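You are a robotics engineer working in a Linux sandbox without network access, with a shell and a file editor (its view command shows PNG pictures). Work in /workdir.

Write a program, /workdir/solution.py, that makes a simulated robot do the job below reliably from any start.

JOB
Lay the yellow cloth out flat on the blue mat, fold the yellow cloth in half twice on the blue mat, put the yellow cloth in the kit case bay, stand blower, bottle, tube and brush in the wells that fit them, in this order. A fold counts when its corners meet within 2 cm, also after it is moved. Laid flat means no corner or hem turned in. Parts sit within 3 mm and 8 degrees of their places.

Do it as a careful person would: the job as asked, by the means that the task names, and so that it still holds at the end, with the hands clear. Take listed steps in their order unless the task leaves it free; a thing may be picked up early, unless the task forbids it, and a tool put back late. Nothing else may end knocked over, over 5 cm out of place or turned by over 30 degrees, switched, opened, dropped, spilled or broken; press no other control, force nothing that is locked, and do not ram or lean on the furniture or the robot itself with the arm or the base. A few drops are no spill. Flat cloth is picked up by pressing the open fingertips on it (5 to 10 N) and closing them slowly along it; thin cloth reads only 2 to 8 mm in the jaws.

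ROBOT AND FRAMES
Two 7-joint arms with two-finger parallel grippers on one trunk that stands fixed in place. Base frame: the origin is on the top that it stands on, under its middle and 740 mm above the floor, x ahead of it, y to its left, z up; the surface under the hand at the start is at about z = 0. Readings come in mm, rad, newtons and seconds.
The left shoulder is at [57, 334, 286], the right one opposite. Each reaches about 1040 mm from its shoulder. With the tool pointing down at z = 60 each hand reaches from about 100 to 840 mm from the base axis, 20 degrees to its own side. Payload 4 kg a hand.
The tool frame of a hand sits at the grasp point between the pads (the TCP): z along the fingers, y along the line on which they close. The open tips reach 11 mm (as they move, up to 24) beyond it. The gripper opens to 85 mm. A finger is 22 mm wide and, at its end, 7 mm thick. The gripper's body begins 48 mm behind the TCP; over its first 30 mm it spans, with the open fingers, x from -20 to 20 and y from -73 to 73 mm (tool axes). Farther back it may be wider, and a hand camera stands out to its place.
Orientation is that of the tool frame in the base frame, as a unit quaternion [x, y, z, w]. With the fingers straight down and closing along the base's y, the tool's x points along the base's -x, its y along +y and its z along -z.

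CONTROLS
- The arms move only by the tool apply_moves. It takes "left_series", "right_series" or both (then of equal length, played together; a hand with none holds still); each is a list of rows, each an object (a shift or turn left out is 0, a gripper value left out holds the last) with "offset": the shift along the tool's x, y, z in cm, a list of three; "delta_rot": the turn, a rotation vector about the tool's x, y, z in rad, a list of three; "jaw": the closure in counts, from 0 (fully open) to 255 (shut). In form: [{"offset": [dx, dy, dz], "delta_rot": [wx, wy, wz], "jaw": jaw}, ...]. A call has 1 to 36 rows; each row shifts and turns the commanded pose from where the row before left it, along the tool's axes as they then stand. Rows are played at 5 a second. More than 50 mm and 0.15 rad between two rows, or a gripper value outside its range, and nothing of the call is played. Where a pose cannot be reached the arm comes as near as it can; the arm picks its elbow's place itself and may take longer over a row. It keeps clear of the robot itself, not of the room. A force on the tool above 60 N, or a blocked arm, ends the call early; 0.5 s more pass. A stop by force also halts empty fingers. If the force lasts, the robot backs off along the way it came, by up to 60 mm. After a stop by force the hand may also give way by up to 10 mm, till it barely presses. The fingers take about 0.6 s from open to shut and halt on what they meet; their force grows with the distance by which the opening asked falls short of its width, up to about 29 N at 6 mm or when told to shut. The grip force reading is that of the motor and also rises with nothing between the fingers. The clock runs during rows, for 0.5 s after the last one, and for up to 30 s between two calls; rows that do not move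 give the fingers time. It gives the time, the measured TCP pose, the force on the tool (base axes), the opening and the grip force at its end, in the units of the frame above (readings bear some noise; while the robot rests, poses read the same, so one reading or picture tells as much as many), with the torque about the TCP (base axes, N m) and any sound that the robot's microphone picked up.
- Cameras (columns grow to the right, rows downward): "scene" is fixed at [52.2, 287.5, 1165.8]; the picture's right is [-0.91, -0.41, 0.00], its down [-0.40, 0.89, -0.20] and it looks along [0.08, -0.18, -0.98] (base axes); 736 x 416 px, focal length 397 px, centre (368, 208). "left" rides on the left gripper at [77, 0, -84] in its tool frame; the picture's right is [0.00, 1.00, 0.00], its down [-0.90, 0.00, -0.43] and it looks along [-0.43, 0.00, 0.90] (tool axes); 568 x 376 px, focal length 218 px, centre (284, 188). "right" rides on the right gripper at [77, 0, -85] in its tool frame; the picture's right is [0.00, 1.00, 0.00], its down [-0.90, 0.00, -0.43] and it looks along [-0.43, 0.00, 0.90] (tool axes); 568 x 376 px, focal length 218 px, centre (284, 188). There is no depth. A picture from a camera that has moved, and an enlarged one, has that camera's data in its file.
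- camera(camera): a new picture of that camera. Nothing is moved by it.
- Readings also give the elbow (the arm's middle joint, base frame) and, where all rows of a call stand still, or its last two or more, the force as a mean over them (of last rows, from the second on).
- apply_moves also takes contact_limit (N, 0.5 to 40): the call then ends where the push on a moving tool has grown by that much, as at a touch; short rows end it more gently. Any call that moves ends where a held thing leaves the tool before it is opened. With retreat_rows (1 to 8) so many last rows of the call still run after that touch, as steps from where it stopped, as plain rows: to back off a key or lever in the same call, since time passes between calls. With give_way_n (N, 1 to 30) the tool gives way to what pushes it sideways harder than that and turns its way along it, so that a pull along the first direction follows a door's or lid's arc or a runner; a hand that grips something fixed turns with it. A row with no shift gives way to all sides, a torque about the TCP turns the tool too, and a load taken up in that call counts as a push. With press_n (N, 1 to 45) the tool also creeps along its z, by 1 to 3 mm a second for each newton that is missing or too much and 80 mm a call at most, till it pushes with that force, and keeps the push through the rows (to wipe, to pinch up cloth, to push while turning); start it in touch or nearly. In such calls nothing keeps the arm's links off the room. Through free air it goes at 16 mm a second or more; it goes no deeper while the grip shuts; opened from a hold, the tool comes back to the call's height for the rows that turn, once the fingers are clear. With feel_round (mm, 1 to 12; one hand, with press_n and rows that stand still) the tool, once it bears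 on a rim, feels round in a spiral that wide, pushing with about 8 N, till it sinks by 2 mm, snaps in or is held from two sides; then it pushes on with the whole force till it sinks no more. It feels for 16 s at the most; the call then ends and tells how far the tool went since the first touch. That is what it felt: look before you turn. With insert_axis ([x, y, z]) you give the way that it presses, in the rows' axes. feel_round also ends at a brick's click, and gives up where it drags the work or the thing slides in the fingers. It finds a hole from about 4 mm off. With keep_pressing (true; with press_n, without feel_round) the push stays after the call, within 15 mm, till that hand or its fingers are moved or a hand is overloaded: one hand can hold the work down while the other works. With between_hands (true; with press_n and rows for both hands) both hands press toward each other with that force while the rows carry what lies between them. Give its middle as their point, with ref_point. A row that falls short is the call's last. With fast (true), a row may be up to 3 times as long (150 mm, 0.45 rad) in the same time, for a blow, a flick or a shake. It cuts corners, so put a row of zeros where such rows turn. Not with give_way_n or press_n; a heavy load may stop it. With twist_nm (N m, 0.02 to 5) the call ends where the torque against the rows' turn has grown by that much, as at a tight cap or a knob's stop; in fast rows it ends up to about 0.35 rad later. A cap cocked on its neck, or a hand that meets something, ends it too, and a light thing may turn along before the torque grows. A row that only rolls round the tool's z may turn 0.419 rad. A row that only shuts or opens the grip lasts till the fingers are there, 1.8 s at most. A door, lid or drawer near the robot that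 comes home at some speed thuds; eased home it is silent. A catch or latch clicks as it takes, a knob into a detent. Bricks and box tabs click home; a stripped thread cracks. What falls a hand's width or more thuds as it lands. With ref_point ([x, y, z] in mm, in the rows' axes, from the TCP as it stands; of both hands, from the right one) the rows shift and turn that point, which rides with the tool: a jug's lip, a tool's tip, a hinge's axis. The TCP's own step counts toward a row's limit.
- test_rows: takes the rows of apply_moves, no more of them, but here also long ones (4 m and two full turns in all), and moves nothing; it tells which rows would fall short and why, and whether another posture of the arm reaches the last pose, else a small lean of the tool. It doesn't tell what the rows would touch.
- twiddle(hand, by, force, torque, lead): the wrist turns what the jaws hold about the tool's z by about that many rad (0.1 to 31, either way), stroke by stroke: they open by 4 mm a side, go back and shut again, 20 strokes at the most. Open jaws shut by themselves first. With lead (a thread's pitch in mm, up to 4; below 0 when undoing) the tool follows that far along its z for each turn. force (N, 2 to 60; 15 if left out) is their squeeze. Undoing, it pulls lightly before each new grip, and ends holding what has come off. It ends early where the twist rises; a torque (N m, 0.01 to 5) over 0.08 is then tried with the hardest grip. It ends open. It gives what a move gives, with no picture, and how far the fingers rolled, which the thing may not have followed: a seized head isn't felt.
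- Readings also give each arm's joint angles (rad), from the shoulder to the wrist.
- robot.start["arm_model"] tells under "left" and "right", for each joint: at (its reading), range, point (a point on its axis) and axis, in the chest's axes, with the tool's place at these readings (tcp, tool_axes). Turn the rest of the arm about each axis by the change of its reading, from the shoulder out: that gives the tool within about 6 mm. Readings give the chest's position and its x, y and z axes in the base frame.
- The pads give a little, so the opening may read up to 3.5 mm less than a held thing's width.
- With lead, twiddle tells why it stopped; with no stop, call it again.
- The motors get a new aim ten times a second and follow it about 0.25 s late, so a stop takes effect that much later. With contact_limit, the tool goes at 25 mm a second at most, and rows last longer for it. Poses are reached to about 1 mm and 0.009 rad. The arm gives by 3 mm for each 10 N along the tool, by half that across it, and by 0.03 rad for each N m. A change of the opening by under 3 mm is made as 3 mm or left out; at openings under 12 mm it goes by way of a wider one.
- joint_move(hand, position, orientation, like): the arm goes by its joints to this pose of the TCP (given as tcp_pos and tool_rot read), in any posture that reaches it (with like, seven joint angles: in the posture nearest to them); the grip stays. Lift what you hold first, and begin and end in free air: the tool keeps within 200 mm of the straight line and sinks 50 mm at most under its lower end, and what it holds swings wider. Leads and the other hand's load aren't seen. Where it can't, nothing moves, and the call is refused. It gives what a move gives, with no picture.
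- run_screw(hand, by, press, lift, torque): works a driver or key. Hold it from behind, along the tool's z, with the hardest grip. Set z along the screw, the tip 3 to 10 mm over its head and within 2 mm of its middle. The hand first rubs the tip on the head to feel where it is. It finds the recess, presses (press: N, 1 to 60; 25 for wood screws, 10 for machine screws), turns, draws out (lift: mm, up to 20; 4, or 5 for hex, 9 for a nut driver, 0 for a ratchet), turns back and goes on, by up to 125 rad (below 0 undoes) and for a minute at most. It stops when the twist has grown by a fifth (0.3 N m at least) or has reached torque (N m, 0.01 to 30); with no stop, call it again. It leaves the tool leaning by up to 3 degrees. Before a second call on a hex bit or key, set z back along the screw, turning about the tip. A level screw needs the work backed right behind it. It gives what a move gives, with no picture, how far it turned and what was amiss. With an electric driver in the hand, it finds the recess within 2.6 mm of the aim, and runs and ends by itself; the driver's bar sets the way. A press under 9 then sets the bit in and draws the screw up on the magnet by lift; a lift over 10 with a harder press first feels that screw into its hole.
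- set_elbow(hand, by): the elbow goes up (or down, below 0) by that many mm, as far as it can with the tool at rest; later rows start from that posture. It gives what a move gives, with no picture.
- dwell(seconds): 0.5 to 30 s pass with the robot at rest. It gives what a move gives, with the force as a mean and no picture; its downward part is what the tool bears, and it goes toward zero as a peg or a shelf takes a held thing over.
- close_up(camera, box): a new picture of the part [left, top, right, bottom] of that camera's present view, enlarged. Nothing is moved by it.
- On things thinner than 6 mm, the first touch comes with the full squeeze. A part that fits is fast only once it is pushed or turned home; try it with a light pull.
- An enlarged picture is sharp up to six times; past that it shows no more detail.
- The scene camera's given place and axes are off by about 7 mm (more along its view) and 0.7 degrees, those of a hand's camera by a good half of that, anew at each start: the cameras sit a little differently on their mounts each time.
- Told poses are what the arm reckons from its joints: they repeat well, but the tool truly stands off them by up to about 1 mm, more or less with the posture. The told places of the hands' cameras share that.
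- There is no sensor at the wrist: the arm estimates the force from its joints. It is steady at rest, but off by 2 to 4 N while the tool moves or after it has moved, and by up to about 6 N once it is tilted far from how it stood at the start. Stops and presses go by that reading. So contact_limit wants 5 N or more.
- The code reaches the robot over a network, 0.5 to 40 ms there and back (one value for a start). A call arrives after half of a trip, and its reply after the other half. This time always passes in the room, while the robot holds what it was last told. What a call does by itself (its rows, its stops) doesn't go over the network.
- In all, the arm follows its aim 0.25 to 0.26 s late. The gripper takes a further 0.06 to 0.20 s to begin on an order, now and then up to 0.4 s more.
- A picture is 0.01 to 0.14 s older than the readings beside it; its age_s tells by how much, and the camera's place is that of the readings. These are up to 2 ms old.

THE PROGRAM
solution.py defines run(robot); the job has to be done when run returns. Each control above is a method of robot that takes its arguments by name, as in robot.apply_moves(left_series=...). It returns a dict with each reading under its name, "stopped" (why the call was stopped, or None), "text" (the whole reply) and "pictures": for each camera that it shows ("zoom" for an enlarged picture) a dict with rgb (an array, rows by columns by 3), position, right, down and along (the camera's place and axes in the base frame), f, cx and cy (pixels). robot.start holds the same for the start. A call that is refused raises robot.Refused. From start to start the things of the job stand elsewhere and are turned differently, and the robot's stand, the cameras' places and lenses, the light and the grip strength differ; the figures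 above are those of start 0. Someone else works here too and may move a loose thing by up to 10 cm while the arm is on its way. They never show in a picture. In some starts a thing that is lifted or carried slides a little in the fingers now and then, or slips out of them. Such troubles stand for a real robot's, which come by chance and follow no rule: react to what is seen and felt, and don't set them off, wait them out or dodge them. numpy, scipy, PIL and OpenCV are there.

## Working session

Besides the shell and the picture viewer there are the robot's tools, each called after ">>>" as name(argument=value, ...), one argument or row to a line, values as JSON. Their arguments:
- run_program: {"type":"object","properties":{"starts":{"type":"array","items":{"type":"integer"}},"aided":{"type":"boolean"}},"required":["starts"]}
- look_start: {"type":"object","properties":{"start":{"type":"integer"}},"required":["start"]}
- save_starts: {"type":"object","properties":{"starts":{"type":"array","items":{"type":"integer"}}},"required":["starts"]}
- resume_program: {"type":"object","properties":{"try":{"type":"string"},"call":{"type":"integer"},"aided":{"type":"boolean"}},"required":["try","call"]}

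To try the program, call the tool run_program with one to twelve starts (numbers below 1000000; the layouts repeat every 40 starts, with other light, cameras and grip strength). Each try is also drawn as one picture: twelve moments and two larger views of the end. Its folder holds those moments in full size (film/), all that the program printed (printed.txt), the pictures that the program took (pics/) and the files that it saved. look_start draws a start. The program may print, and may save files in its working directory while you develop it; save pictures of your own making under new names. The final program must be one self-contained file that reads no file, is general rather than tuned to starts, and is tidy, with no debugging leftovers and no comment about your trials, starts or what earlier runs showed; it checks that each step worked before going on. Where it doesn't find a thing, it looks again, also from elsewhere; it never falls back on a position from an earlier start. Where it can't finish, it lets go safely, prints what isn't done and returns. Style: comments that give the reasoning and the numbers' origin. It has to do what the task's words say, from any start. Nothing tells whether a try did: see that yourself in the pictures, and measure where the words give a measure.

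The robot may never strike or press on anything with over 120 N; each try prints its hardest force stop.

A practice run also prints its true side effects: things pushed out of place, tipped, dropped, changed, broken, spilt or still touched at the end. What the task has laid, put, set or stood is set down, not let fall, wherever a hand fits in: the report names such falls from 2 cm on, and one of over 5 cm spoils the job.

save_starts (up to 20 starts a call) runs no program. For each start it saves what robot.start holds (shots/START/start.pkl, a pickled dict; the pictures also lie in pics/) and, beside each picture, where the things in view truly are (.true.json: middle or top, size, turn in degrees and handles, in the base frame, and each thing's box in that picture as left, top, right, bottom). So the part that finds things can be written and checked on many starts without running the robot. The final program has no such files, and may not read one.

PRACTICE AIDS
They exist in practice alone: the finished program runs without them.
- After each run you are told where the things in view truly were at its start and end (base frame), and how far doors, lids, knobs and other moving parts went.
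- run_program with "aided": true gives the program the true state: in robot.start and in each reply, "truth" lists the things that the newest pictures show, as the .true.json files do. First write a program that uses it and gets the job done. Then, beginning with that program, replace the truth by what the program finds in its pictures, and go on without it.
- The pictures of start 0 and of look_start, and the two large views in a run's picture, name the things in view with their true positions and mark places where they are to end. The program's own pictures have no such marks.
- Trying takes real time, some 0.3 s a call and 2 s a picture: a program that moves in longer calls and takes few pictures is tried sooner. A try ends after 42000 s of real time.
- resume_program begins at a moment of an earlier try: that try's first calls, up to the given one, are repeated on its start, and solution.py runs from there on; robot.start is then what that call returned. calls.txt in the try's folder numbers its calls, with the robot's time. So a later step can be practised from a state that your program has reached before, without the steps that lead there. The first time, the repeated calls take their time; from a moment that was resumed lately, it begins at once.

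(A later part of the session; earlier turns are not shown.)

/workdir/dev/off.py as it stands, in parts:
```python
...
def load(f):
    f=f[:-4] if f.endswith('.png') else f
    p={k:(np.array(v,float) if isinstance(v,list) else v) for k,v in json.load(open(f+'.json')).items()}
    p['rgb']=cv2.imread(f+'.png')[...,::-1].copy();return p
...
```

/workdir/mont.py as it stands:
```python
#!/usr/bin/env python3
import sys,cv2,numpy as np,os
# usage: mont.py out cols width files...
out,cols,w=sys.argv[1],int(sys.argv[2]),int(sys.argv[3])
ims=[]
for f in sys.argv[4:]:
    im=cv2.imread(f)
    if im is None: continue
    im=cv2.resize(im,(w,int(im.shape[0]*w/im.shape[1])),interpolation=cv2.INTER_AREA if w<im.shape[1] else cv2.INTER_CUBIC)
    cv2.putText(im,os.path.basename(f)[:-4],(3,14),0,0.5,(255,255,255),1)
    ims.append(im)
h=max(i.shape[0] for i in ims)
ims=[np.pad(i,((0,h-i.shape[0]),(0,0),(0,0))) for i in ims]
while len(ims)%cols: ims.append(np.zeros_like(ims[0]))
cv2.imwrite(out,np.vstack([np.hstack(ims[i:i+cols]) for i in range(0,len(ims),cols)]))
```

```bash
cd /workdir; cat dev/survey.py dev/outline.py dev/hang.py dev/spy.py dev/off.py
```

```text
# ---------------------------------------------------------------- the survey


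CRUISE = 190.0  # TCP height at which fingers and camera pass over the tallest thing, the blower (116)


class Site:
    """The robot with what it has learnt of the table: the case, the mat's edges and the cameras' corrections."""

    def __init__(self, robot):
        self.robot = robot
        self.arms = Arms(robot)
        self.eyes = Eyes(robot, self.arms)
        self.case, self.far, self.right = None, None, None

    def lookout(self, middle, stagger=0.0):
        """Poses from which the cameras look down on the mat round middle from either side. Each sees
        420 mm toward the other and 60 the other way, where its fingers begin."""
        return {hand: tilted(at_height(middle + SIDE[hand] * np.array([stagger, 205.0]), 380), 90 * SIDE[hand], 25)
                for hand in HANDS}

    def travel(self, goal, opening=JAW_MAX):
        """Takes the empty hands through the air to these poses, by a way on which they keep apart."""
        now = self.arms.aim
        goal = {**now, **goal}
        high = {hand: now[hand].raised(max(CRUISE - now[hand].pos[2], 0)) for hand in HANDS}
        over = {hand: goal[hand].raised(max(CRUISE - goal[hand].pos[2], 0)) for hand in HANDS}

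        def apart(poses):
            between = (poses["left"].pos - poses["right"].pos) * [1, 1, 0]
            shift = unit(between) * max(380 - np.linalg.norm(between), 0) / 2
            return {hand: poses[hand].moved(SIDE[hand] * shift) for hand in HANDS}

        detours = [[], [apart(over)], [apart(high)], [apart(high), apart(over)]]
        detours += [[apart(high), {**apart(high), hand: apart(over)[hand]}, apart(over)] for hand in HANDS]
        for detour in detours:
            way = [high, *detour, over, goal]
            passed = [poses for first, last in zip(way, way[1:-1]) for poses in along_way(first, last)]
            widest = max(opening, *self.arms.jaw.values())
            if all(hands_clear(poses, widest) for poses in passed) and self.arms.can_follow(way):
                self.arms.settle(Step(high), *(Step(poses, dict.fromkeys(HANDS, opening)) for poses in way[1:]))
                return
        raise Trouble("no clear way was found for the hands")

    def find_case(self):
        for x, y in ((420, 60), (380, 160), (460, -40)):
            self.travel({hand: tilted([x, y + 140 * SIDE[hand], 330], 30 * SIDE[hand], 25) for hand in HANDS})
            views = [self.eyes.look(camera) for camera in self.eyes.mounts]
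            case, match = max((match_case(view) for view in views), key=lambda result: result[1])
            if match > 0.6:
                return case, views
        raise Trouble("the kit case wasn't found")

    def survey(self):
        """Sees the wells and the mat's edges with each hand turned several ways, which shows up the
        errors of its camera's mount: they turn with the hand, and the table doesn't."""
        case, views = self.find_case()
        strip = case.place(STRIP_MIDDLE)

        def over(dx, dy, z, yaw, tilt):
            return tilted(at_height(strip + [dx, dy], z), yaw, tilt)

        views += [self.eyes.look(camera, case.strip_box()) for camera in self.eyes.mounts]
        aside = tilted([430, strip[1] + 200, 400], 90, 25)
        for left, right, near in ((over(60, 60, 230, 75, 25), over(100, -520, 300, -100, 25), "left"),
                                  (over(50, 40, 300, 170, 12), over(100, -480, 300, -175, 15), "left"),
                                  (aside, over(20, -100, 190, -85, 30), "right"),
                                  (aside, over(70, -100, 190, -25, 10), "right")):
            self.arms.settle(Step({"left": left, "right": right}))
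            views += [self.eyes.look(near, case.strip_box()), self.eyes.look(near)]
            if near == "left":
                views.append(self.eyes.look("right"))
        self.case, self.far, self.right = calibrate(self.eyes, views, case)
# ---------------------------------------------------------------- the cloth's outline

CLOTH = 300.0  # its side, measured when it lies flat


@dataclass(frozen=True, eq=False)
class Edge:
    """A straight stretch of the outline, with the cloth on its left."""
    start: np.ndarray
    end: np.ndarray

    @property
    def length(self):
        return float(np.linalg.norm(self.end - self.start))

    @property
    def along(self):
        return unit(self.end - self.start)

    @property
    def inward(self):
        return left_of(self.along)


@dataclass(frozen=True, eq=False)
class Corner:
    """Where two straight stretches meet; gap is how far the outline stays short of that point."""
    tip: np.ndarray
    before: Edge
    after: Edge
    gap: float

    @property
    def angle(self):
        return 180.0 - wrap(bearing(self.after.along) - bearing(self.before.along))

    @property
    def inward(self):
        return unit(self.after.along - self.before.along)


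def fit_line(points):
    middle = points.mean(axis=0)
    along = np.linalg.svd(points - middle, full_matrices=False)[2][0]
    return middle, along * np.sign(along @ (points[-1] - points[0]))


class Outline:
    """The cloth's footprint. Raised folds seem to cover more than they do, each view in another
    direction, so a spot counts only if all views that show it are yellow there."""

    def __init__(self, views, low, high):
        points = at_height(grid(low, high, 1.0), 1.0)
        seen = np.array([view.shows(points) & view.clear_of_hand(points) for view in views])
        yellow = np.array([view.sample(view.colours["yellow"], points) for view in views])
        cover = np.where(seen, yellow, 1.0).min(axis=0) * seen.any(axis=0)
        labels, count = ndimage.label(ndimage.binary_opening(cover > 0.5, iterations=1))
        if count == 0 or np.bincount(labels.ravel())[1:].max() < 3000:
            raise Trouble("the yellow cloth wasn't found")
        self.mask = ndimage.binary_fill_holes(labels == 1 + np.argmax(np.bincount(labels.ravel())[1:]))
        self.views, self.low, self.area = views, np.array(low, float), float(self.mask.sum())
        self.middle = self.low + np.argwhere(self.mask).mean(axis=0)
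        contours, _ = cv2.findContours(self.mask.astype(np.uint8), cv2.RETR_EXTERNAL, cv2.CHAIN_APPROX_NONE)
        line = ndimage.gaussian_filter1d(max(contours, key=len)[:, 0, ::-1] + self.low, 1.5, axis=0, mode="wrap")
        if cv2.contourArea(line.astype(np.float32), oriented=True) < 0:
            line = line[::-1]
        line = np.vstack([line, line[:1]])
        way = np.concatenate([[0], np.cumsum(np.linalg.norm(np.diff(line, axis=0), axis=1))])
        self.line = np.column_stack([np.interp(np.arange(0, way[-1], 1.0), way, line[:, axis]) for axis in (0, 1)])

    def covers(self, xy):
        cells = np.round(np.asarray(xy) - self.low).astype(int)
        inside = np.all((cells >= 0) & (cells < self.mask.shape), axis=-1)
        cells = np.clip(cells, 0, np.array(self.mask.shape) - 1)
        return inside & self.mask[cells[..., 0], cells[..., 1]]

    def run_from(self, index, way):
        """The outline from a tip on, forward (way 1) or back (-1), for as long as it is straight."""
        points = self.line[(index + way * np.arange(5, 330)) % len(self.line)]
        for count in range(16, len(points), 4):
            middle, along = fit_line(points[:count])
            if np.abs((points[:count] - middle) @ left_of(along)).max() > 1.5 + 0.015 * count:
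                return points[:max(count - 8, 12)]
        return points

    @cached_property
    def corners(self):
        """The outline's sharp outward bends."""
        back, ahead = self.line - np.roll(self.line, 12, axis=0), np.roll(self.line, -12, axis=0) - self.line
        bend = wrap(np.degrees(np.arctan2(ahead[:, 1], ahead[:, 0]) - np.arctan2(back[:, 1], back[:, 0])))
        peaks = (bend > 35) & (bend == ndimage.maximum_filter1d(bend, 21, mode="wrap"))
        corners = []
        for index in np.flatnonzero(peaks):
            runs = [self.run_from(index, way) for way in (-1, 1)]
            # Near the tip an edge is followed more closely than by the line through all of it.
            (p, u), (q, v) = (fit_line(run[:40]) for run in runs)
            if abs(u @ left_of(v)) > 0.3:
                tip = p + u * ((q - p) @ left_of(v)) / (u @ left_of(v))
                corners.append(Corner(tip, Edge(runs[0][-1], tip), Edge(tip, runs[1][-1]),
                                      float(np.linalg.norm(self.line - tip, axis=1).min())))
        return corners
# ---------------------------------------------------------------- the hanging cloth

HANG_Z = 505.0  # of the holding fingertips: the cloth's diagonal then ends 90 above the mat


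def turned(points, angle):
    """Points turned about the upright through the origin."""
    return np.asarray(points) @ Rotation.from_euler("z", angle, degrees=True).as_matrix().T


class Drape:
    """The room that the hanging cloth takes, carved from pictures at several turns of the holding hand.
    Its points count from the grip, and stand as they do at yaw 0."""

    def __init__(self, grip, views):
        pitch = 3.0
        flat = grid((-130, -130), (131, 131), pitch).reshape(-1, 2)
        self.levels = np.arange(-460.0, -130.0, pitch)
        points = np.array([at_height(flat, z) for z in self.levels])
        misses = np.zeros(points.shape[:2], int)
        for yaw, view in views.items():
            yellow = cv2.dilate(view.colours["yellow"].astype(np.uint8), np.ones((3, 3), np.uint8))
            misses += view.sample(yellow, grip + turned(points, yaw)) < 0.5
        self.points = points[misses <= 1]  # the cloth sways a little, so one view may disagree
        if len(self.points) < 100:
            raise Trouble("no cloth hangs from the hand")
        self.length = -np.sort(self.points[:, 2])[3]

    def slice(self, depth, half=4.0):
        return self.points[np.abs(self.points[:, 2] + depth) < half, :2]


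import time,pickle,os
class Spy:
    """dev wrapper: logs notable replies and keeps the truth"""
    def __init__(s,robot):
        s._r=robot;s.Refused=robot.Refused;s.start=dict(robot.start);s.truth={};s.clock=0;s.n=0;s.last=''
        s.resumed=s.start.get('clock',1)>0
        if s.resumed:
            s.start.update(s.dwell(seconds=.5))
            s.start['pictures']={c:s.camera(camera=c)['pictures'][c] for c in('scene','left','right')}
        s.note(s.start)
        global SPY;SPY=s
    def note(s,r):
        for t in r.get('truth') or []: s.truth[t['name']]=t
        s.clock=r.get('clock',s.clock)
    def __getattr__(s,k):
        f=getattr(s._r,k)
        def g(**kw):
            s.n+=1
            r=f(**kw);s.note(r)
            if k in('apply_moves','dwell','joint_move','set_elbow'):
                extra=[l[:150] for l in r['text'].split('\n') if not l.startswith(('left_','right_','chest','clock','left joints','right joints')) and 'changed by as much' not in l and 'so far' not in l]
                if extra: print(f"[#{s.n} {s.clock:.0f}s]",extra)
            return r
        return g
    def cloth(s):
        t=s.truth.get('yellow cloth')
        return '' if t is None else f"{np.array(t['own_corners']).astype(int).tolist()} top {t['top_z']:.0f} open {t['lies_open']}".replace(', ',',')
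    def corners(s): return np.array(s.truth['yellow cloth']['own_corners'])
def log(*a): print(f'#{SPY.n} {SPY.clock:.0f}s',*a)
def R0(x,d=0): return str(np.round(np.array(x,float),d).tolist() if d else np.round(np.array(x,float)).astype(int).tolist()).replace(' ','')
DEBUG=True
def dump(o,name,marks=(),half=230,scale=1.3):
    pts=grid(o.middle-half,o.middle+half,1/scale)[::-1,::-1];v=o.views[0]
    im=np.ascontiguousarray(np.dstack([v.sample(v.picture['rgb'][...,k],at_height(pts,1)) for k in range(3)]).astype(np.uint8))
    px=lambda p:tuple(int(round(v)) for v in((pts[0,0]-p[:2])*scale)[::-1])
    for p in o.line[::3]: cv2.circle(im,px(p),0,(255,255,255),1)
    for q in o.corners:
        if min(q.before.length,q.after.length)>20 and q.angle<115: cv2.putText(im,f'{q.angle:.0f} {q.before.length:.0f}/{q.after.length:.0f}',px(q.tip),0,.4,(255,255,255),1)
    if 'yellow cloth' in SPY.truth:
        for c in SPY.corners(): cv2.circle(im,px(c),3,(255,0,255),1)
    for m in marks: cv2.circle(im,px(m),5,(255,0,0),2)
    cv2.putText(im,f'{o.area/9e4:.2f}',(3,34),0,.5,(255,255,255),1)
    cv2.imwrite(name+'.png',im[...,::-1])
    pickle.dump([(v.camera,dict(v.picture),SITE.eyes.mounts[v.camera]) for v in o.views]+[SPY.truth.get('yellow cloth')],open(name+'.pkl','wb'))
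def site_for(r):
    global SITE
    SITE=s=Site(r);key='/workdir/dev/state/%.3f.pkl'%r.start['pictures']['scene']['position'].sum()
    if r.resumed: s.eyes.mounts,c,s.far,s.right=pickle.load(open(key,'rb'));s.case=Case(*c)
    else:
        s.survey()
        try: pickle.dump((s.eyes.mounts,(s.case.centre,s.case.turn),s.far,s.right),open(key,'wb'))
        except OSError as e: print(e)
    return s

NS=[0]
def dump_scan(grip,views):
    pickle.dump((grip,[(y,v.camera,dict(v.picture),SITE.eyes.mounts[v.camera]) for y,v in views.items()],SPY.truth.get('yellow cloth')),open(f'scan{NS[0]}.pkl','wb'));NS[0]+=1
import json,cv2,numpy as np,glob
def load(f):
    f=f[:-4] if f.endswith('.png') else f
    p={k:(np.array(v,float) if isinstance(v,list) else v) for k,v in json.load(open(f+'.json')).items()}
    p['rgb']=cv2.imread(f+'.png')[...,::-1].copy();return p
def truth(s): return {t['name']:t for t in json.load(open(f'/workdir/shots/{s}/pics/000_scene.true.json'))['things']}
def proj(p,P):
    d=np.asarray(P,float)-p['position'];z=d@p['along']
    return np.stack([p['cx']+p['f']*(d@p['right'])/z,p['cy']+p['f']*(d@p['down'])/z],-1)
def samp(p,P):
    m=proj(p,P).astype(np.float32)-.5
    return cv2.remap(p['rgb'],m[...,0],m[...,1],cv2.INTER_CUBIC)
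def save(name,im): cv2.imwrite('/workdir/pics/'+name+'.png',np.ascontiguousarray(im[...,::-1]))
def tile(ims,cols):
    h=max(i.shape[0] for i in ims);w=max(i.shape[1] for i in ims)
    ims=[np.pad(i,((0,h-i.shape[0]),(0,w-i.shape[1]),(0,0))) for i in ims]
    while len(ims)%cols: ims.append(np.zeros_like(ims[0]))
    return np.vstack([np.hstack(ims[i:i+cols]) for i in range(0,len(ims),cols)])
def code(*names):
    g={'__name__':'__main__'}
    exec('\n'.join(open(f'/workdir/dev/{n}.py').read() for n in names),g);return g
def draw_outline(G,o,half=190,scale=1.5,k=0,centre=None):
    c=o.middle if centre is None else centre
    pts=G['grid'](c-half,c+half,1/scale)[::-1,::-1]
    im=np.ascontiguousarray(samp(dict(position=o.views[k].position,right=o.views[k].axes[:,0],down=o.views[k].axes[:,1],along=o.views[k].axes[:,2],f=o.views[k].f,cx=o.views[k].centre[0],cy=o.views[k].centre[1],rgb=o.views[k].picture['rgb']),G['at_height'](pts,1)))
    px=lambda p:tuple(int(round(v)) for v in((pts[0,0]-p)*scale)[::-1])
    for p in o.line[::2]: cv2.circle(im,px(p),0,(255,255,255),1)
    for q in o.corners:
        good=abs(q.angle-90)<15
        for e in(q.before,q.after): cv2.line(im,px(e.start),px(e.end),(255,0,0) if good else (0,255,0),1)
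        cv2.putText(im,f'{q.angle:.0f} {q.before.length:.0f}/{q.after.length:.0f}',px(q.tip),0,.4,(255,255,255),1)
    return im,px
```

```bash
cd /workdir; cat dev/cloth.py dev/e9.py dev/t4.py dev/fake.py; ls runs | tail -40; ls shots
```

```text
# ---------------------------------------------------------------- handling the cloth

HALF_FINGER = 11.0
PRESS = 0.8       # the arm gives 3 mm for 10 N: this and the cloth's 1.7 mm press with about 8 N
PINCH = 26.0      # opening before a pinch: the ridge that it pushes up is half as high
BITE = 3.0        # how far the outer fingertip stands on the cloth
NEAR = 125.0      # the least x for hanging cloth, which then clears the mast's foot


def tips_at(point, yaw, tilt):
    """The pose whose shut fingertips have their lowest edge at this point."""
    pose = tilted(np.zeros(3), yaw, tilt)
    low = pose.axes @ [-HALF_FINGER * np.clip(tilt / 10, -1, 1), 0, tip_reach(0)]
    low[2] = -tip_reach(0) * np.cos(np.radians(tilt)) - HALF_FINGER * abs(np.sin(np.radians(tilt)))
    return pose.moved(point - low)


@dataclass(frozen=True)
class Pair:
    """Both hands on one edge, span apart and closing across it. For each hand, facing is 1 if its
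    camera is on the side of the other hand, else -1, and leans tells how far it leans away from it."""
    span: float
    facing: tuple
    leans: tuple

    def poses(self, middle, turn):
        """turn is the bearing from the right hand to the left one."""
        return {hand: tips_at(middle + at_height(SIDE[hand] * self.span / 2 * heading(turn), 0),
                              turn - 90 + SIDE[hand] * (180 - 90 * facing), facing * lean)
                for hand, facing, lean in zip(HANDS, self.facing, self.leans)}

    def leaning_for(self, places):
        """This pair with the least leans that let it stand at all these (middle, turn); or None."""
        options = sorted(itertools.product((0, 10, -10, 20, -20, 28, 35, 42), repeat=2), key=np.linalg.norm)
        for leans in options:
            pair = replace(self, leans=leans)
            if (all(facing * lean > -21 for facing, lean in zip(self.facing, leans))
                    and all(in_reach(hand, pose) for place in places for hand, pose in pair.poses(*place).items())
                    and hands_clear(pair.poses(*places[0]), PINCH + 12)):
                return pair
        return None


class Cloth:
    """Lays the cloth out, folds it and puts it into the bay."""

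    def __init__(self, site):
        self.site, self.arms = site, site.arms
        # The free part of the mat: from the mast's foot to the far edge, from the parked things to the case.
        left = site.case.outline()[:, 1].min() - 20
        self.low, self.high = np.array([NEAR, left - 400]), np.array([site.far - 35, left])
        self.middle = np.array([self.high[0] - CLOTH / 2, left - 190])

    def look(self):
        views = []
        box = None
        for stagger in (90, -90):
            self.site.travel(self.site.lookout(self.middle - [20, 0], stagger))
            if box is None:
                line = Outline([self.site.eyes.look(hand) for hand in HANDS], self.low - 150, self.high + 110).line
                low, high = line.min(axis=0) - 30, line.max(axis=0) + 30
                box = box_round((low + high) / 2, (high - low) / 2, 0, 20)
            views += [self.site.eyes.look(hand, box) for hand in HANDS]
        return Outline(views, low, high)

    def pinch(self, poses, opening=None):
        """Presses the fingertips on the cloth and closes them along it. poses are those of the touch."""
        self.site.travel({hand: pose.raised(70) for hand, pose in poses.items()}, opening or PINCH)
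        self.arms.go(Step({hand: pose.raised(12) for hand, pose in poses.items()}, speed=120),
                     Step({hand: pose.raised(-PRESS - 0.6) for hand, pose in poses.items()}, speed=30),
                     Step({hand: pose.raised(-PRESS) for hand, pose in poses.items()}, dict.fromkeys(poses, 0), rows=5))
        log('pinch', {h: (self.arms.width(h), self.arms.force(h)[2].item()) for h in poses})
        return all(self.arms.width(hand) > 0.25 for hand in poses)

    def release(self, poses, opening=None):
        """Undoes the pinch: the fingertips press on the cloth and draw its ridge flat as they open."""
        opening = opening or PINCH
        self.arms.go(Step({hand: pose.raised(-PRESS) for hand, pose in poses.items()}, speed=30),
                     Step({hand: pose.raised(-PRESS - 0.6) for hand, pose in poses.items()},
                          dict.fromkeys(poses, opening + 4), rows=6), Step(rows=1),
                     Step({hand: pose.raised(8) for hand, pose in poses.items()}, speed=30),
                     Step({hand: pose.raised(70) for hand, pose in poses.items()}))

    def take_tip(self, corner):
        """Pinches up a tip of the heap with one hand. Returns that hand, or None."""
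        if VARIANT:
            edge = max(corner.before, corner.after, key=lambda edge: edge.length)
            closing, opening = edge.inward, 32.0
            point = corner.tip + 14 * (edge.along if edge is corner.after else -edge.along) + (BITE + opening / 2) * closing
        else:
            closing, opening = left_of(corner.inward), 40.0
            point = corner.tip + 20 * corner.inward
        options = [(hand, unwound(hand, tips_at(at_height(point, 0), bearing(closing) + side, tilt)))
                   for hand in HANDS for tilt in (0, 15, 30) for side in (90, -90)]
        hand, pose = min((option for option in options if in_reach(*option)),
                         key=lambda o: np.linalg.norm(o[1].lean) + 0.1 * abs(o[1].yaw - 100 * SIDE[o[0]]) - 0.05 * SIDE[o[0]] * point[1])
        aside = self.site.lookout(self.middle)[OTHER[hand]].moved([0, -180 * SIDE[hand], 0])
        self.site.travel({OTHER[hand]: aside})
        if not self.pinch({hand: pose}, opening):
            self.release({hand: pose}, opening)
            return None
        self.arms.go(Step({hand: pose.raised(150)}, speed=150))
        return hand

    def grip_point(self, hand):
        return np.array([350.0, 90.0 * SIDE[hand], HANG_Z])

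    def holding(self, hand, yaw):
        """The pose in which a hand lets the cloth hang; leaning toward its shoulder spares its wrist."""
        pose = Pose(np.zeros(3), yaw, 15 * unit((SHOULDER[hand] - self.grip_point(hand))[:2]))
        return pose.moved(self.grip_point(hand) - tip_reach(0) * pose.axes[:, 2])

    def beside(self, hand, point, back, tilt):
        """The pose in which a hand points at this point from its own side of the table, back short of it."""
        pose = tilted(point, 90 * SIDE[hand], tilt)
        return pose.moved(-back * pose.axes[:, 2])

    def scan(self, hand):
        """Hangs the cloth from this hand and turns it before the other one's camera."""
        other, grip = OTHER[hand], self.grip_point(hand)
        yaws = middle_yaw(hand, self.holding(hand, 0)) + np.arange(-150, 151, 30)
        if abs(yaws[0] - self.arms.aim[hand].yaw) > abs(yaws[-1] - self.arms.aim[hand].yaw):
            yaws = yaws[::-1]
        self.arms.go(Step({hand: self.holding(hand, yaws[0]),
                           other: self.beside(other, at_height(grip, 200), 300, 80)}, {other: JAW_MAX}, speed=160), Step(rows=5))
        views = {}
        for yaw in yaws:
            self.arms.go(Step({hand: self.holding(hand, yaw)}), Step(rows=2))
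            views[yaw] = self.site.eyes.look(other, box_round(grip, 100, HANG_Z - 450, HANG_Z - 130))
        if DEBUG: dump_scan(grip, views)
        return Drape(grip, views)

    def snatch(self, hand, point, facing, tilt):
        """Turns the cloth that this hand holds till its direction facing points at the other hand,
        which then takes it at this point (both as a Drape counts them)."""
        other, middle = OTHER[hand], middle_yaw(hand, self.holding(hand, 0))
        yaw = middle + np.clip(wrap(90 * SIDE[other] - facing - middle), -155, 155)
        target = self.grip_point(hand) + turned(point, yaw)
        self.arms.go(Step({hand: self.holding(hand, yaw), other: self.beside(other, target, 110, tilt)}, {other: 60}), Step(rows=4))
        if DEBUG: self.site.robot.camera(camera=other)
        self.arms.go(Step({other: self.beside(other, target, tip_reach(0), tilt)}, speed=80), Step(jaws={other: 0}, rows=4), Step(rows=1))
        if DEBUG: self.site.robot.camera(camera=other)
        log('snatch', R0(target), self.arms.width(other))
        return self.arms.width(other) > 0.25

    def hand_over(self, hand, drape):
        """Passes the cloth to the other hand by its lowest tip, which is a corner."""
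        other, section = OTHER[hand], drape.slice(drape.length - 20)
        middle, along = fit_line(section)
        along *= np.sign(along @ heading(90 * SIDE[other] - middle_yaw(hand, self.holding(hand, 0))))
        if not self.snatch(hand, at_height(middle - 12 * along, 20 - drape.length), bearing(along), 75):
            return False
        # The hands trade heights well apart, so that the end which is let go has no way to fall.
        reach = 0.6 * drape.length
        x = self.grip_point(hand)[0]
        level = {h: tips_at([x, SIDE[h] * max(reach, 200) / 2, 330], 90 * SIDE[h], 45) for h in HANDS}
        self.arms.go(Step({other: self.arms.aim[other].moved([0, SIDE[other] * 120, 90]), hand: self.arms.aim[hand].raised(-50)}),
                     Step(level),
                     Step({hand: level[hand].moved([0, SIDE[hand] * 20, -150]), other: level[other].moved([0, 0, 60])}),
                     Step(jaws={hand: 50}, rows=2),
                     Step({hand: self.beside(hand, at_height(self.grip_point(other), 200), 300, 80), other: level[other].moved([0, 0, 150])}))
        return True

    def laying_way(self, direction, hang):
        """The held edge's middle as the cloth is trailed onto the mat in this direction, down to 8 mm."""
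        u = heading(direction)
        end = self.middle + u * CLOTH / 2 + [-30 * abs(u[1]), 10 * u[1]]
        if direction == 180:
            end = np.array([self.site.far - CLOTH - 10, min(self.middle[1], 10)])
        run = min(end[0] - NEAR, 380) if direction == 0 else 345
        return [at_height(end - back * u, z) for back, z in ((run, hang), (run - 70, hang - 65), (30, 25), (0, 8))]

    def plan_spread(self, edge):
        """The best way to take this stretch of an edge and trail the cloth out by it: cost, poses of
        the touch, the way through the air, the way down."""
        middle = at_height((edge.start + edge.end) / 2 + (BITE + PINCH / 2) * edge.inward, 0)
        hang = np.hypot(CLOTH, CLOTH - edge.length) + 20
        plans = []
        for direction, flip, facing in itertools.product((0, 90, -90, 180), (0, 180), itertools.product((1, -1), repeat=2)):
            turn = 90 + wrap(bearing(edge.along) + flip - 90)
            swing = wrap(direction - bearing(-edge.inward))
            if abs(turn - 90) > 105 or abs(turn + swing - 90) > 95:
                continue
            way = self.laying_way(direction, hang)
            top = at_height((middle + way[0]) / 2, hang)
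            take = Pair(edge.length, facing, ()).leaning_for([(middle, turn), (at_height(middle, 100), turn), (top, turn)])
            lay = Pair(edge.length, facing, ()).leaning_for([(point, turn + swing) for point in way])
            if take and lay:
                shares = np.linspace(0, 1, int(abs(swing) / 20) + 2)
                air = [take.poses(at_height(middle, 100), turn)]
                air += [replace(take, leans=np.add(take.leans, share * np.subtract(lay.leans, take.leans)))
                        .poses(top + share * (way[0] - top), turn + share * swing) for share in shares]
                cost = np.abs(take.leans).sum() + np.abs(lay.leans).sum() + abs(swing) / 6 + 10 * (direction != 0) - 4 * sum(facing)
                plans.append((cost, take.poses(middle, turn), air, [lay.poses(point, turn + swing) for point in way[1:]],
                              f'dir {direction} turn {turn:.0f} swing {swing:.0f} facing {facing} leans {take.leans} {lay.leans}'))
        return min(plans, key=lambda plan: plan[0], default=None)

    def spread(self, edge):
        plan = self.plan_spread(edge)
        if plan is None:
            return False
        _, touch, air, down, text = plan
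        log('spread', round(edge.length), text)
        if not self.pinch(touch):
            self.release(touch)
            return False
        self.arms.go(*(Step(poses, speed=200) for poses in air), Step(rows=3))
        self.arms.go(*(Step(poses, speed=speed) for poses, speed in zip(down, (120, 160, 80))))
        self.release({hand: pose.raised(-8) for hand, pose in down[-1].items()})
        return True
def run(robot):
    global VARIANT
    r=Spy(robot);s=site_for(r);c=Cloth(s)
    VARIANT=int(r.truth['air blower']['centre'][1])%2
    for k in range(2):
        o=c.look()
        q=max(o.corners,key=lambda q:min(q.before.length,q.after.length,50)-abs(q.angle-75)-3*q.gap);dump(o,f'o{k}',[q.tip])
        h=c.take_tip(q)
        if h: break
    for k in range(3):
        d=c.scan(h);log(h,'length',d.length,R0(c.grip_point(h)[2]-SPY.corners()[:,2]),[R0(s.arms.readings[h+'_elbow']) for h in HANDS])
        if k<2 and c.hand_over(h,d): h=OTHER[h]
from off import *
import pickle,sys
G=code('core','vision','outline','hang');globals().update({k:v for k,v in G.items() if not k.startswith('__')})
def load_scan(f):
    grip,vs,T=pickle.load(open(f,'rb'));return grip,{y:View(c,p,m) for y,c,p,m in vs},T
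def side(grip,v,sc=.8,half=105):
    d=unit((grip-v.position)[:2]);r=-left_of(d)
    zs=np.arange(-100,-450,-1/sc);us=np.arange(-half,half,1/sc)
    P=grip+np.dstack([us[None]*r[0]+0*zs[:,None],us[None]*r[1]+0*zs[:,None],zs[:,None]+0*us])
    im=np.dstack([v.sample(v.picture['rgb'][...,k],P) for k in range(3)]).astype(np.uint8).copy()
    im[::4,im.shape[1]//2]=(255,0,0);im[int(200*sc),::4]=(255,0,0)
    return im,P
if __name__=='__main__':
  ims=[]
  for f in sys.argv[1:]:
    grip,V,T=load_scan(f)
    for y,v in V.items():
        im,P=side(grip,v);cv2.putText(im,f'{y:.0f}',(3,14),0,.5,(255,0,0),1);ims.append(im)
  save('a',tile(ims,11))
from off import *
G=code('core','vision','survey','outline','cloth');globals().update({k:v for k,v in G.items() if not k.startswith('__')})
import types,time
site=types.SimpleNamespace(arms=None,case=Case(np.array([345.,360]),0),far=532,right=-372)
c=Cloth(site);print(c.low,c.high,c.middle)
for L in(75,120,280):
  for b in range(0,360,45):
    t=time.time();m=np.array([430,60]) if L<200 else c.middle-150*left_of(heading(b));p=c.plan_spread(Edge(m-L/2*heading(b),m+L/2*heading(b)));print(L,b,p and p[-1],round(time.time()-t,1))
008_start5
008_start9
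009_start0
009_start11
009_start12
009_start15
009_start16
009_start17
009_start18
009_start2
009_start21
009_start5
009_start7
009_start8
010_start6
011_start14
011_start18
011_start19
011_start20
011_start22
011_start4
011_start6
011_start9
012_start14
012_start19
012_start9
013_start14
013_start18
013_start19
013_start20
013_start22
013_start4
013_start6
013_start9
014_start14
014_start19
014_start20
014_start22
014_start6
014_start9
0
1
10
11
12
13
14
15
16
17
18
19
2
20
21
22
23
24
25
26
27
3
4
5
6
7
8
9
```

View /workdir/start0/pics/000_scene.png

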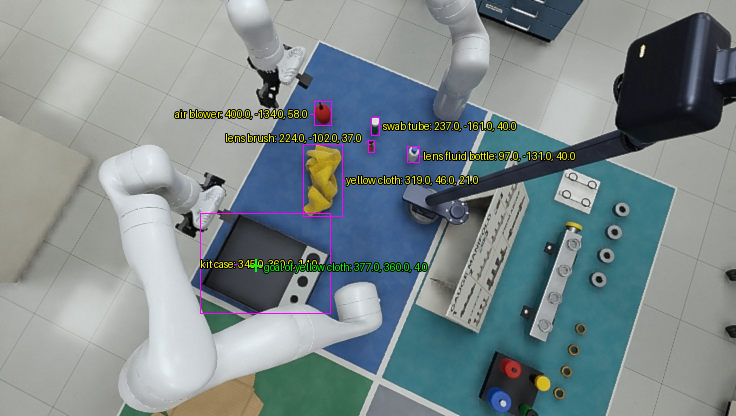

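```bash
cd /workdir/dev; python3 t4.py ../runs/014_start6/scan0.pkl ../runs/014_start20/scan0.pkl ../runs/014_start19/scan0.pkl ../runs/014_start9/scan0.pkl; cp ../pics/a.png ../pics/b.png; cd ..; python3 mont.py a 3 1500 runs/014_start{6,20,19,9,14,22}/o0.png; cat runs/014_start6/printed.txt | head -30; python3 -c "
import json
for t in json.load(open('shots/0/pics/000_scene.true.json'))['things']: print(t)"
```

```text
#35 31s pinch {'left': (2.0, 8.9)}
#59 56s left length 376.0 [401,265,8,264] ['[43,308,706]', '[141,-730,387]']
#63 80s snatch [358,88,149] 2.4
#87 108s right length 316.0 [-29,230,345,231] ['[141,732,380]', '[68,-339,707]']
#91 134s snatch [328,-125,209] 2.0
#115 161s left length 316.0 [344,164,41,154] ['[68,339,707]', '[214,-593,576]']
{'name': 'yellow cloth', 'centre': [319.0, 46.0, 21.0], 'corners': [[385.0, -47.0, 1.0], [334.0, 154.0, 1.0], [258.0, 116.0, 18.0], [311.0, -55.0, 9.0]], 'top_z': 65.0, 'own_corners': [[385.0, -47.0, 1.0], [312.0, 16.0, 10.0], [334.0, 154.0, 1.0], [312.0, -10.0, 38.0]], 'lies_open': 0.19, 'box': [303, 144, 342, 216]}
{'name': 'blue mat', 'top': [235.0, 60.0, 0.0], 'size': [864.0, 594.0], 'yaw': 90.0}
{'name': 'kit case bay', 'top': [377.0, 360.0, 4.0], 'size': [218.0, 220.0], 'yaw': 90.0}
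{'name': 'air blower', 'centre': [400.0, -134.0, 58.0], 'size': [50.0, 50.0, 116.0], 'yaw': 28.0, 'tilt': 0, 'foot_top_z': [0.0, 116.0], 'box': [314, 101, 331, 125]}
{'name': 'lens fluid bottle', 'centre': [97.0, -131.0, 40.0], 'size': [30.0, 30.0, 80.0], 'yaw': -44.0, 'tilt': 0, 'foot_top_z': [0.0, 80.0], 'box': [407, 146, 419, 162]}
{'name': 'swab tube', 'centre': [237.0, -161.0, 40.0], 'size': [24.0, 24.0, 80.0], 'yaw': 1.0, 'tilt': 0, 'foot_top_z': [0.0, 80.0], 'box': [371, 117, 379, 135]}
{'name': 'lens brush', 'centre': [224.0, -102.0, 37.0], 'size': [16.0, 16.0, 74.0], 'yaw': 115.0, 'tilt': 0, 'foot_top_z': [0.0, 74.0], 'box': [368, 140, 374, 152]}
{'name': 'kit case', 'centre': [345.0, 360.0, 14.0], 'size': [230.0, 296.0, 28.0], 'yaw': 90.0, 'tilt': 0, 'foot_top_z': [0.0, 28.0], 'box': [200, 213, 330, 313]}Traceback (most recent call last):
  File "/workdir/mont.py", line 15, in <module>
    cv2.imwrite(out,np.vstack([np.hstack(ims[i:i+cols]) for i in range(0,len(ims),cols)]))
    ~~~~~~~~~~~^^^^^^^^^^^^^^^^^^^^^^^^^^^^^^^^^^^^^^^^^^^^^^^^^^^^^^^^^^^^^^^^^^^^^^^^^^^
cv2.error: OpenCV(4.12.0) /io/opencv/modules/imgcodecs/src/loadsave.cpp:1051: error: (-2:Unspecified error) could not find a writer for the specified extension in function 'imwrite_'
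```

View /workdir/pics/b.png

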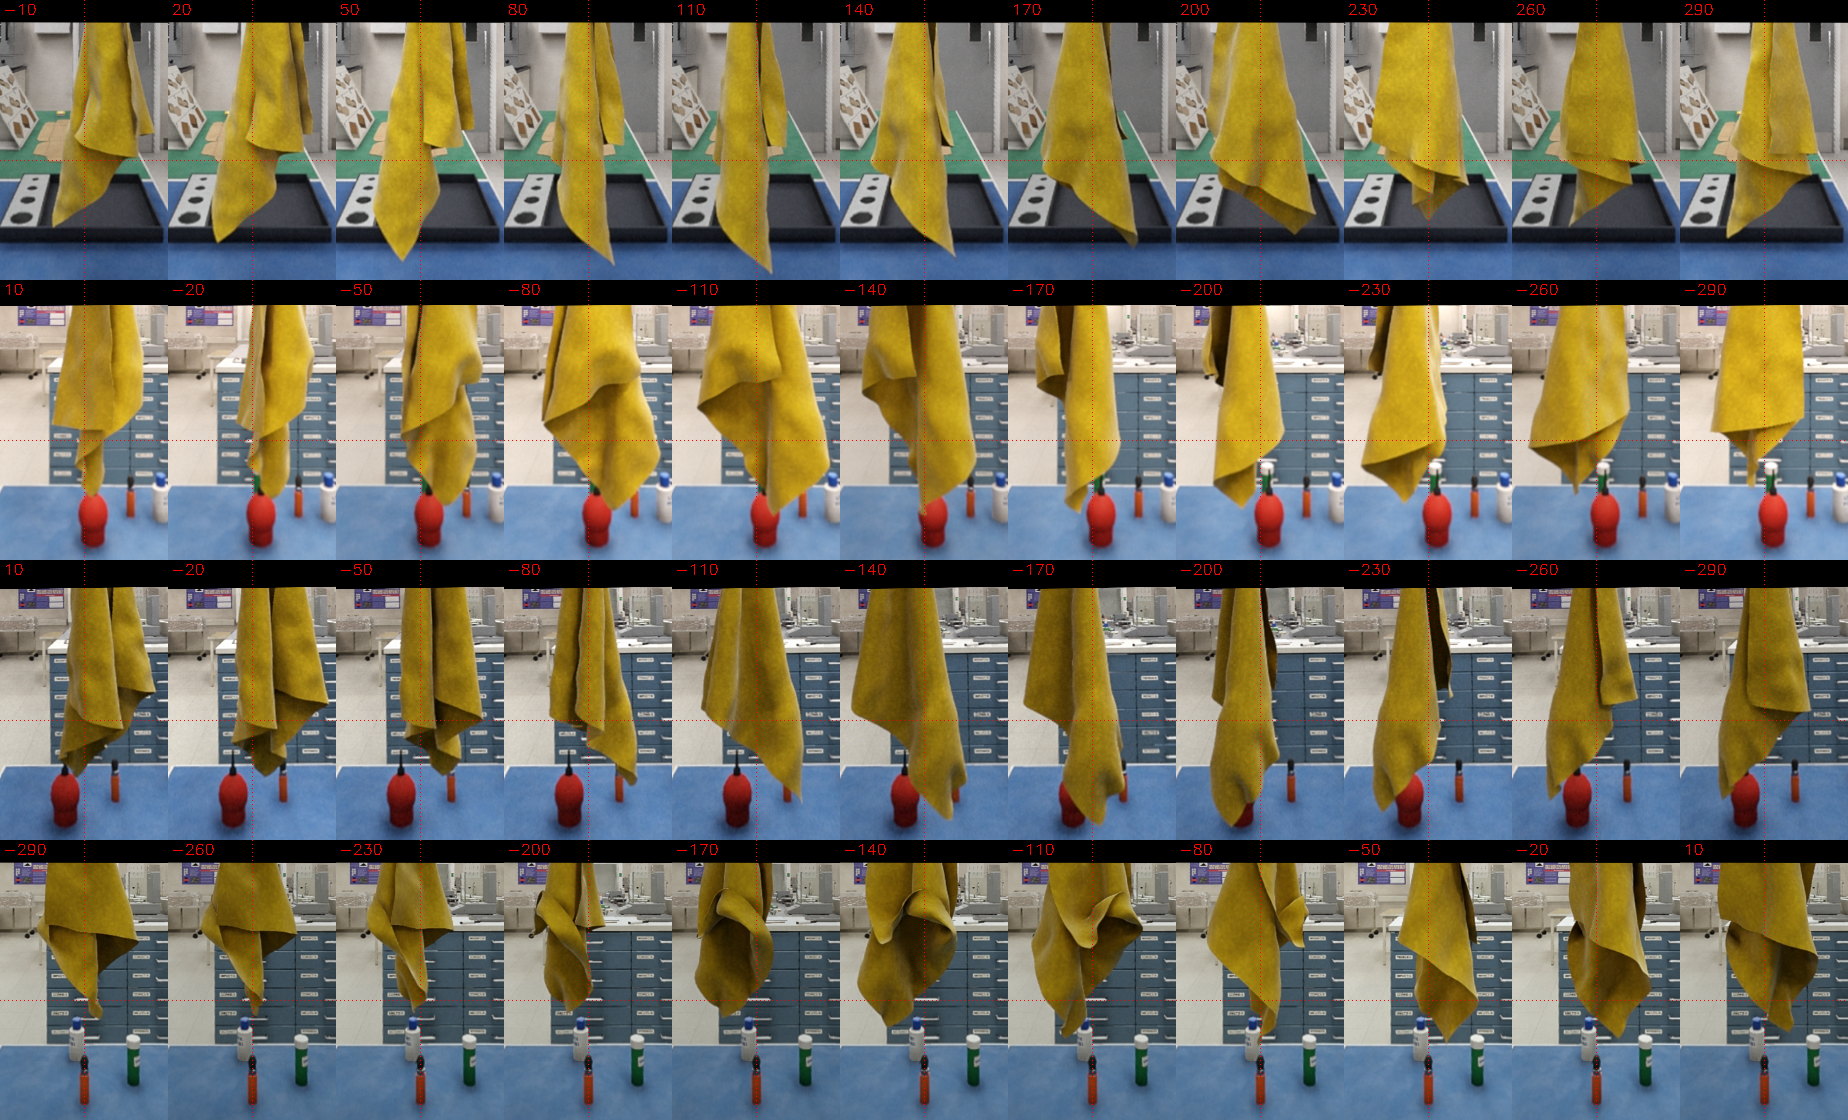

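View /workdir/pics/a.png

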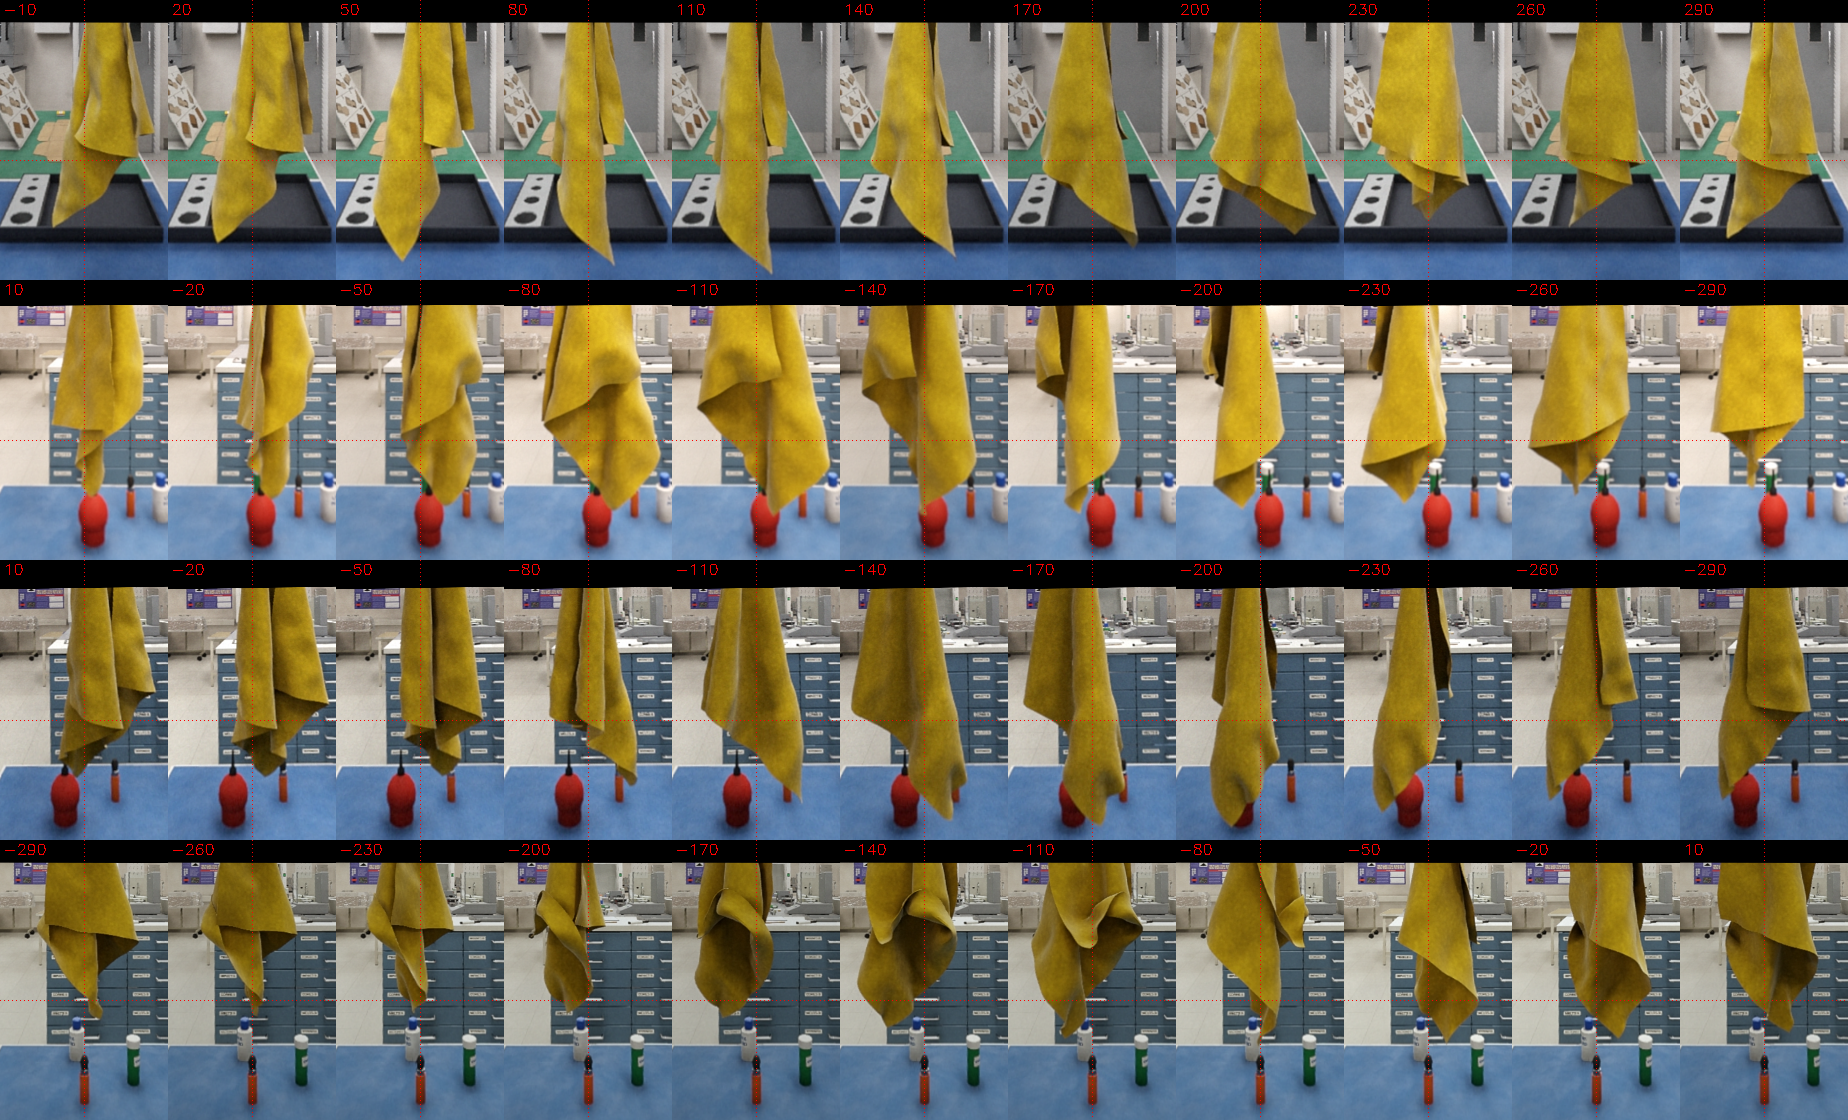

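```bash
cd /workdir; cat mont.py; ls runs/013_start6; python3 mont.py pics/a.png 6 1900 runs/013_start{6,20,19,9,14,22,4,18}/o[012].png; cat dev/e8.py
```

```text
#!/usr/bin/env python3
import sys,cv2,numpy as np,os
# usage: mont.py out cols width files...
out,cols,w=sys.argv[1],int(sys.argv[2]),int(sys.argv[3])
ims=[]
for f in sys.argv[4:]:
    im=cv2.imread(f)
    if im is None: continue
    im=cv2.resize(im,(w,int(im.shape[0]*w/im.shape[1])),interpolation=cv2.INTER_AREA if w<im.shape[1] else cv2.INTER_CUBIC)
    cv2.putText(im,os.path.basename(f)[:-4],(3,14),0,0.5,(255,255,255),1)
    ims.append(im)
h=max(i.shape[0] for i in ims)
ims=[np.pad(i,((0,h-i.shape[0]),(0,0),(0,0))) for i in ims]
while len(ims)%cols: ims.append(np.zeros_like(ims[0]))
cv2.imwrite(out,np.vstack([np.hstack(ims[i:i+cols]) for i in range(0,len(ims),cols)]))
calls.txt
film
film.png
o0.pkl
o0.png
o1.pkl
o1.png
o2.pkl
o2.png
o3.pkl
o3.png
pics
printed.txt
solution.py
def snap(r,hand,name,box=(214,170,354,263)):
    cv2.imwrite(name+'.png',r.close_up(camera=hand,box=list(box))['pictures']['zoom']['rgb'][...,::-1])
def run(robot):
    r=Spy(robot);s=site_for(r);c=Cloth(s);a=s.arms
    o=c.look();T=SPY.corners()
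    q=min(o.corners,key=lambda q:np.linalg.norm(q.tip-T[0,:2]))
    v=int(r.truth['air blower']['centre'][0])
    e=q.before if q.before.length>q.after.length else q.after
    al=e.along if e is q.after else -e.along
    s.travel({'left':tilted([430,350,350],25,20)})
    trials=[('diag',20,8,2,5),('diag',28,8,2,5),('edge',20,3,2,5),('edge',28,3,2,5),('edge',28,-4,2,5),('edge',40,3,2,5),('edge',28,3,1,10),('edge',28,3,3.5,10)]
    for k,(kind,w,bite,press,rows) in enumerate(trials):
        tip=SPY.corners()[0,:2]
        if kind=='diag': P=tip+(bite+w/2)*q.inward;n=q.inward
        else: P=tip+16*al+(bite+w/2)*e.inward;n=e.inward
        # camera on the tip's side where it can be
        opts=[unwound('right',tips_at(at_height(P,0),bearing(n)+sd,t)) for t in(0,15,-15) for sd in sorted((90,-90),key=lambda sd:-heading(bearing(n)+sd)@al)]
        p=[p for p in opts if in_reach('right',p)][0]
        if k==0 or abs(p.yaw-a.aim['right'].yaw)>70: s.travel({'right':p.raised(60)},w)
        a.go(Step({'right':p.raised(30)},{'right':w},rows=2),Step({'right':p.raised(6)},speed=100),Step({'right':p.raised(-press-.6)},speed=30),Step(rows=2))
        f0=a.force('right')[2];w0=a.width('right');snap(r,'right',f't{k}a')
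        a.go(Step({'right':p.raised(-press)},{'right':0},rows=rows),Step(rows=2));f1=a.force('right')[2];w1=a.width('right');g=a.readings['right_finger_force'];snap(r,'right',f't{k}b')
        a.move(Step({'right':p.raised(25)},speed=60));snap(r,'right',f't{k}c');z=SPY.corners()[0,2]
        print(kind,w,bite,press,rows,'| F',f0,f1,'w',w0,w1,a.width('right'),'grip',g,'corner z',z)
        a.move(Step({'right':p.raised(-2)},speed=40),Step({'right':p.raised(-2.6)},{'right':w+4},rows=6),Step(rows=1),Step({'right':p.raised(8)},speed=30),Step({'right':p.raised(25)}));snap(r,'right',f't{k}d',(184,160,384,293))
```

View /workdir/pics/a.png

```text
read_image /workdir/pics/a.png failed: ret.returncode=1, ret.stderr=b'convert: the picture is 11400x7600 pixels; each side may be at most 4096\n'
```

```bash
cd /workdir; python3 mont.py pics/a.png 6 310 runs/013_start{6,20,19,9,14,22,4,18}/o[012].png
```

```text
(no output)
```

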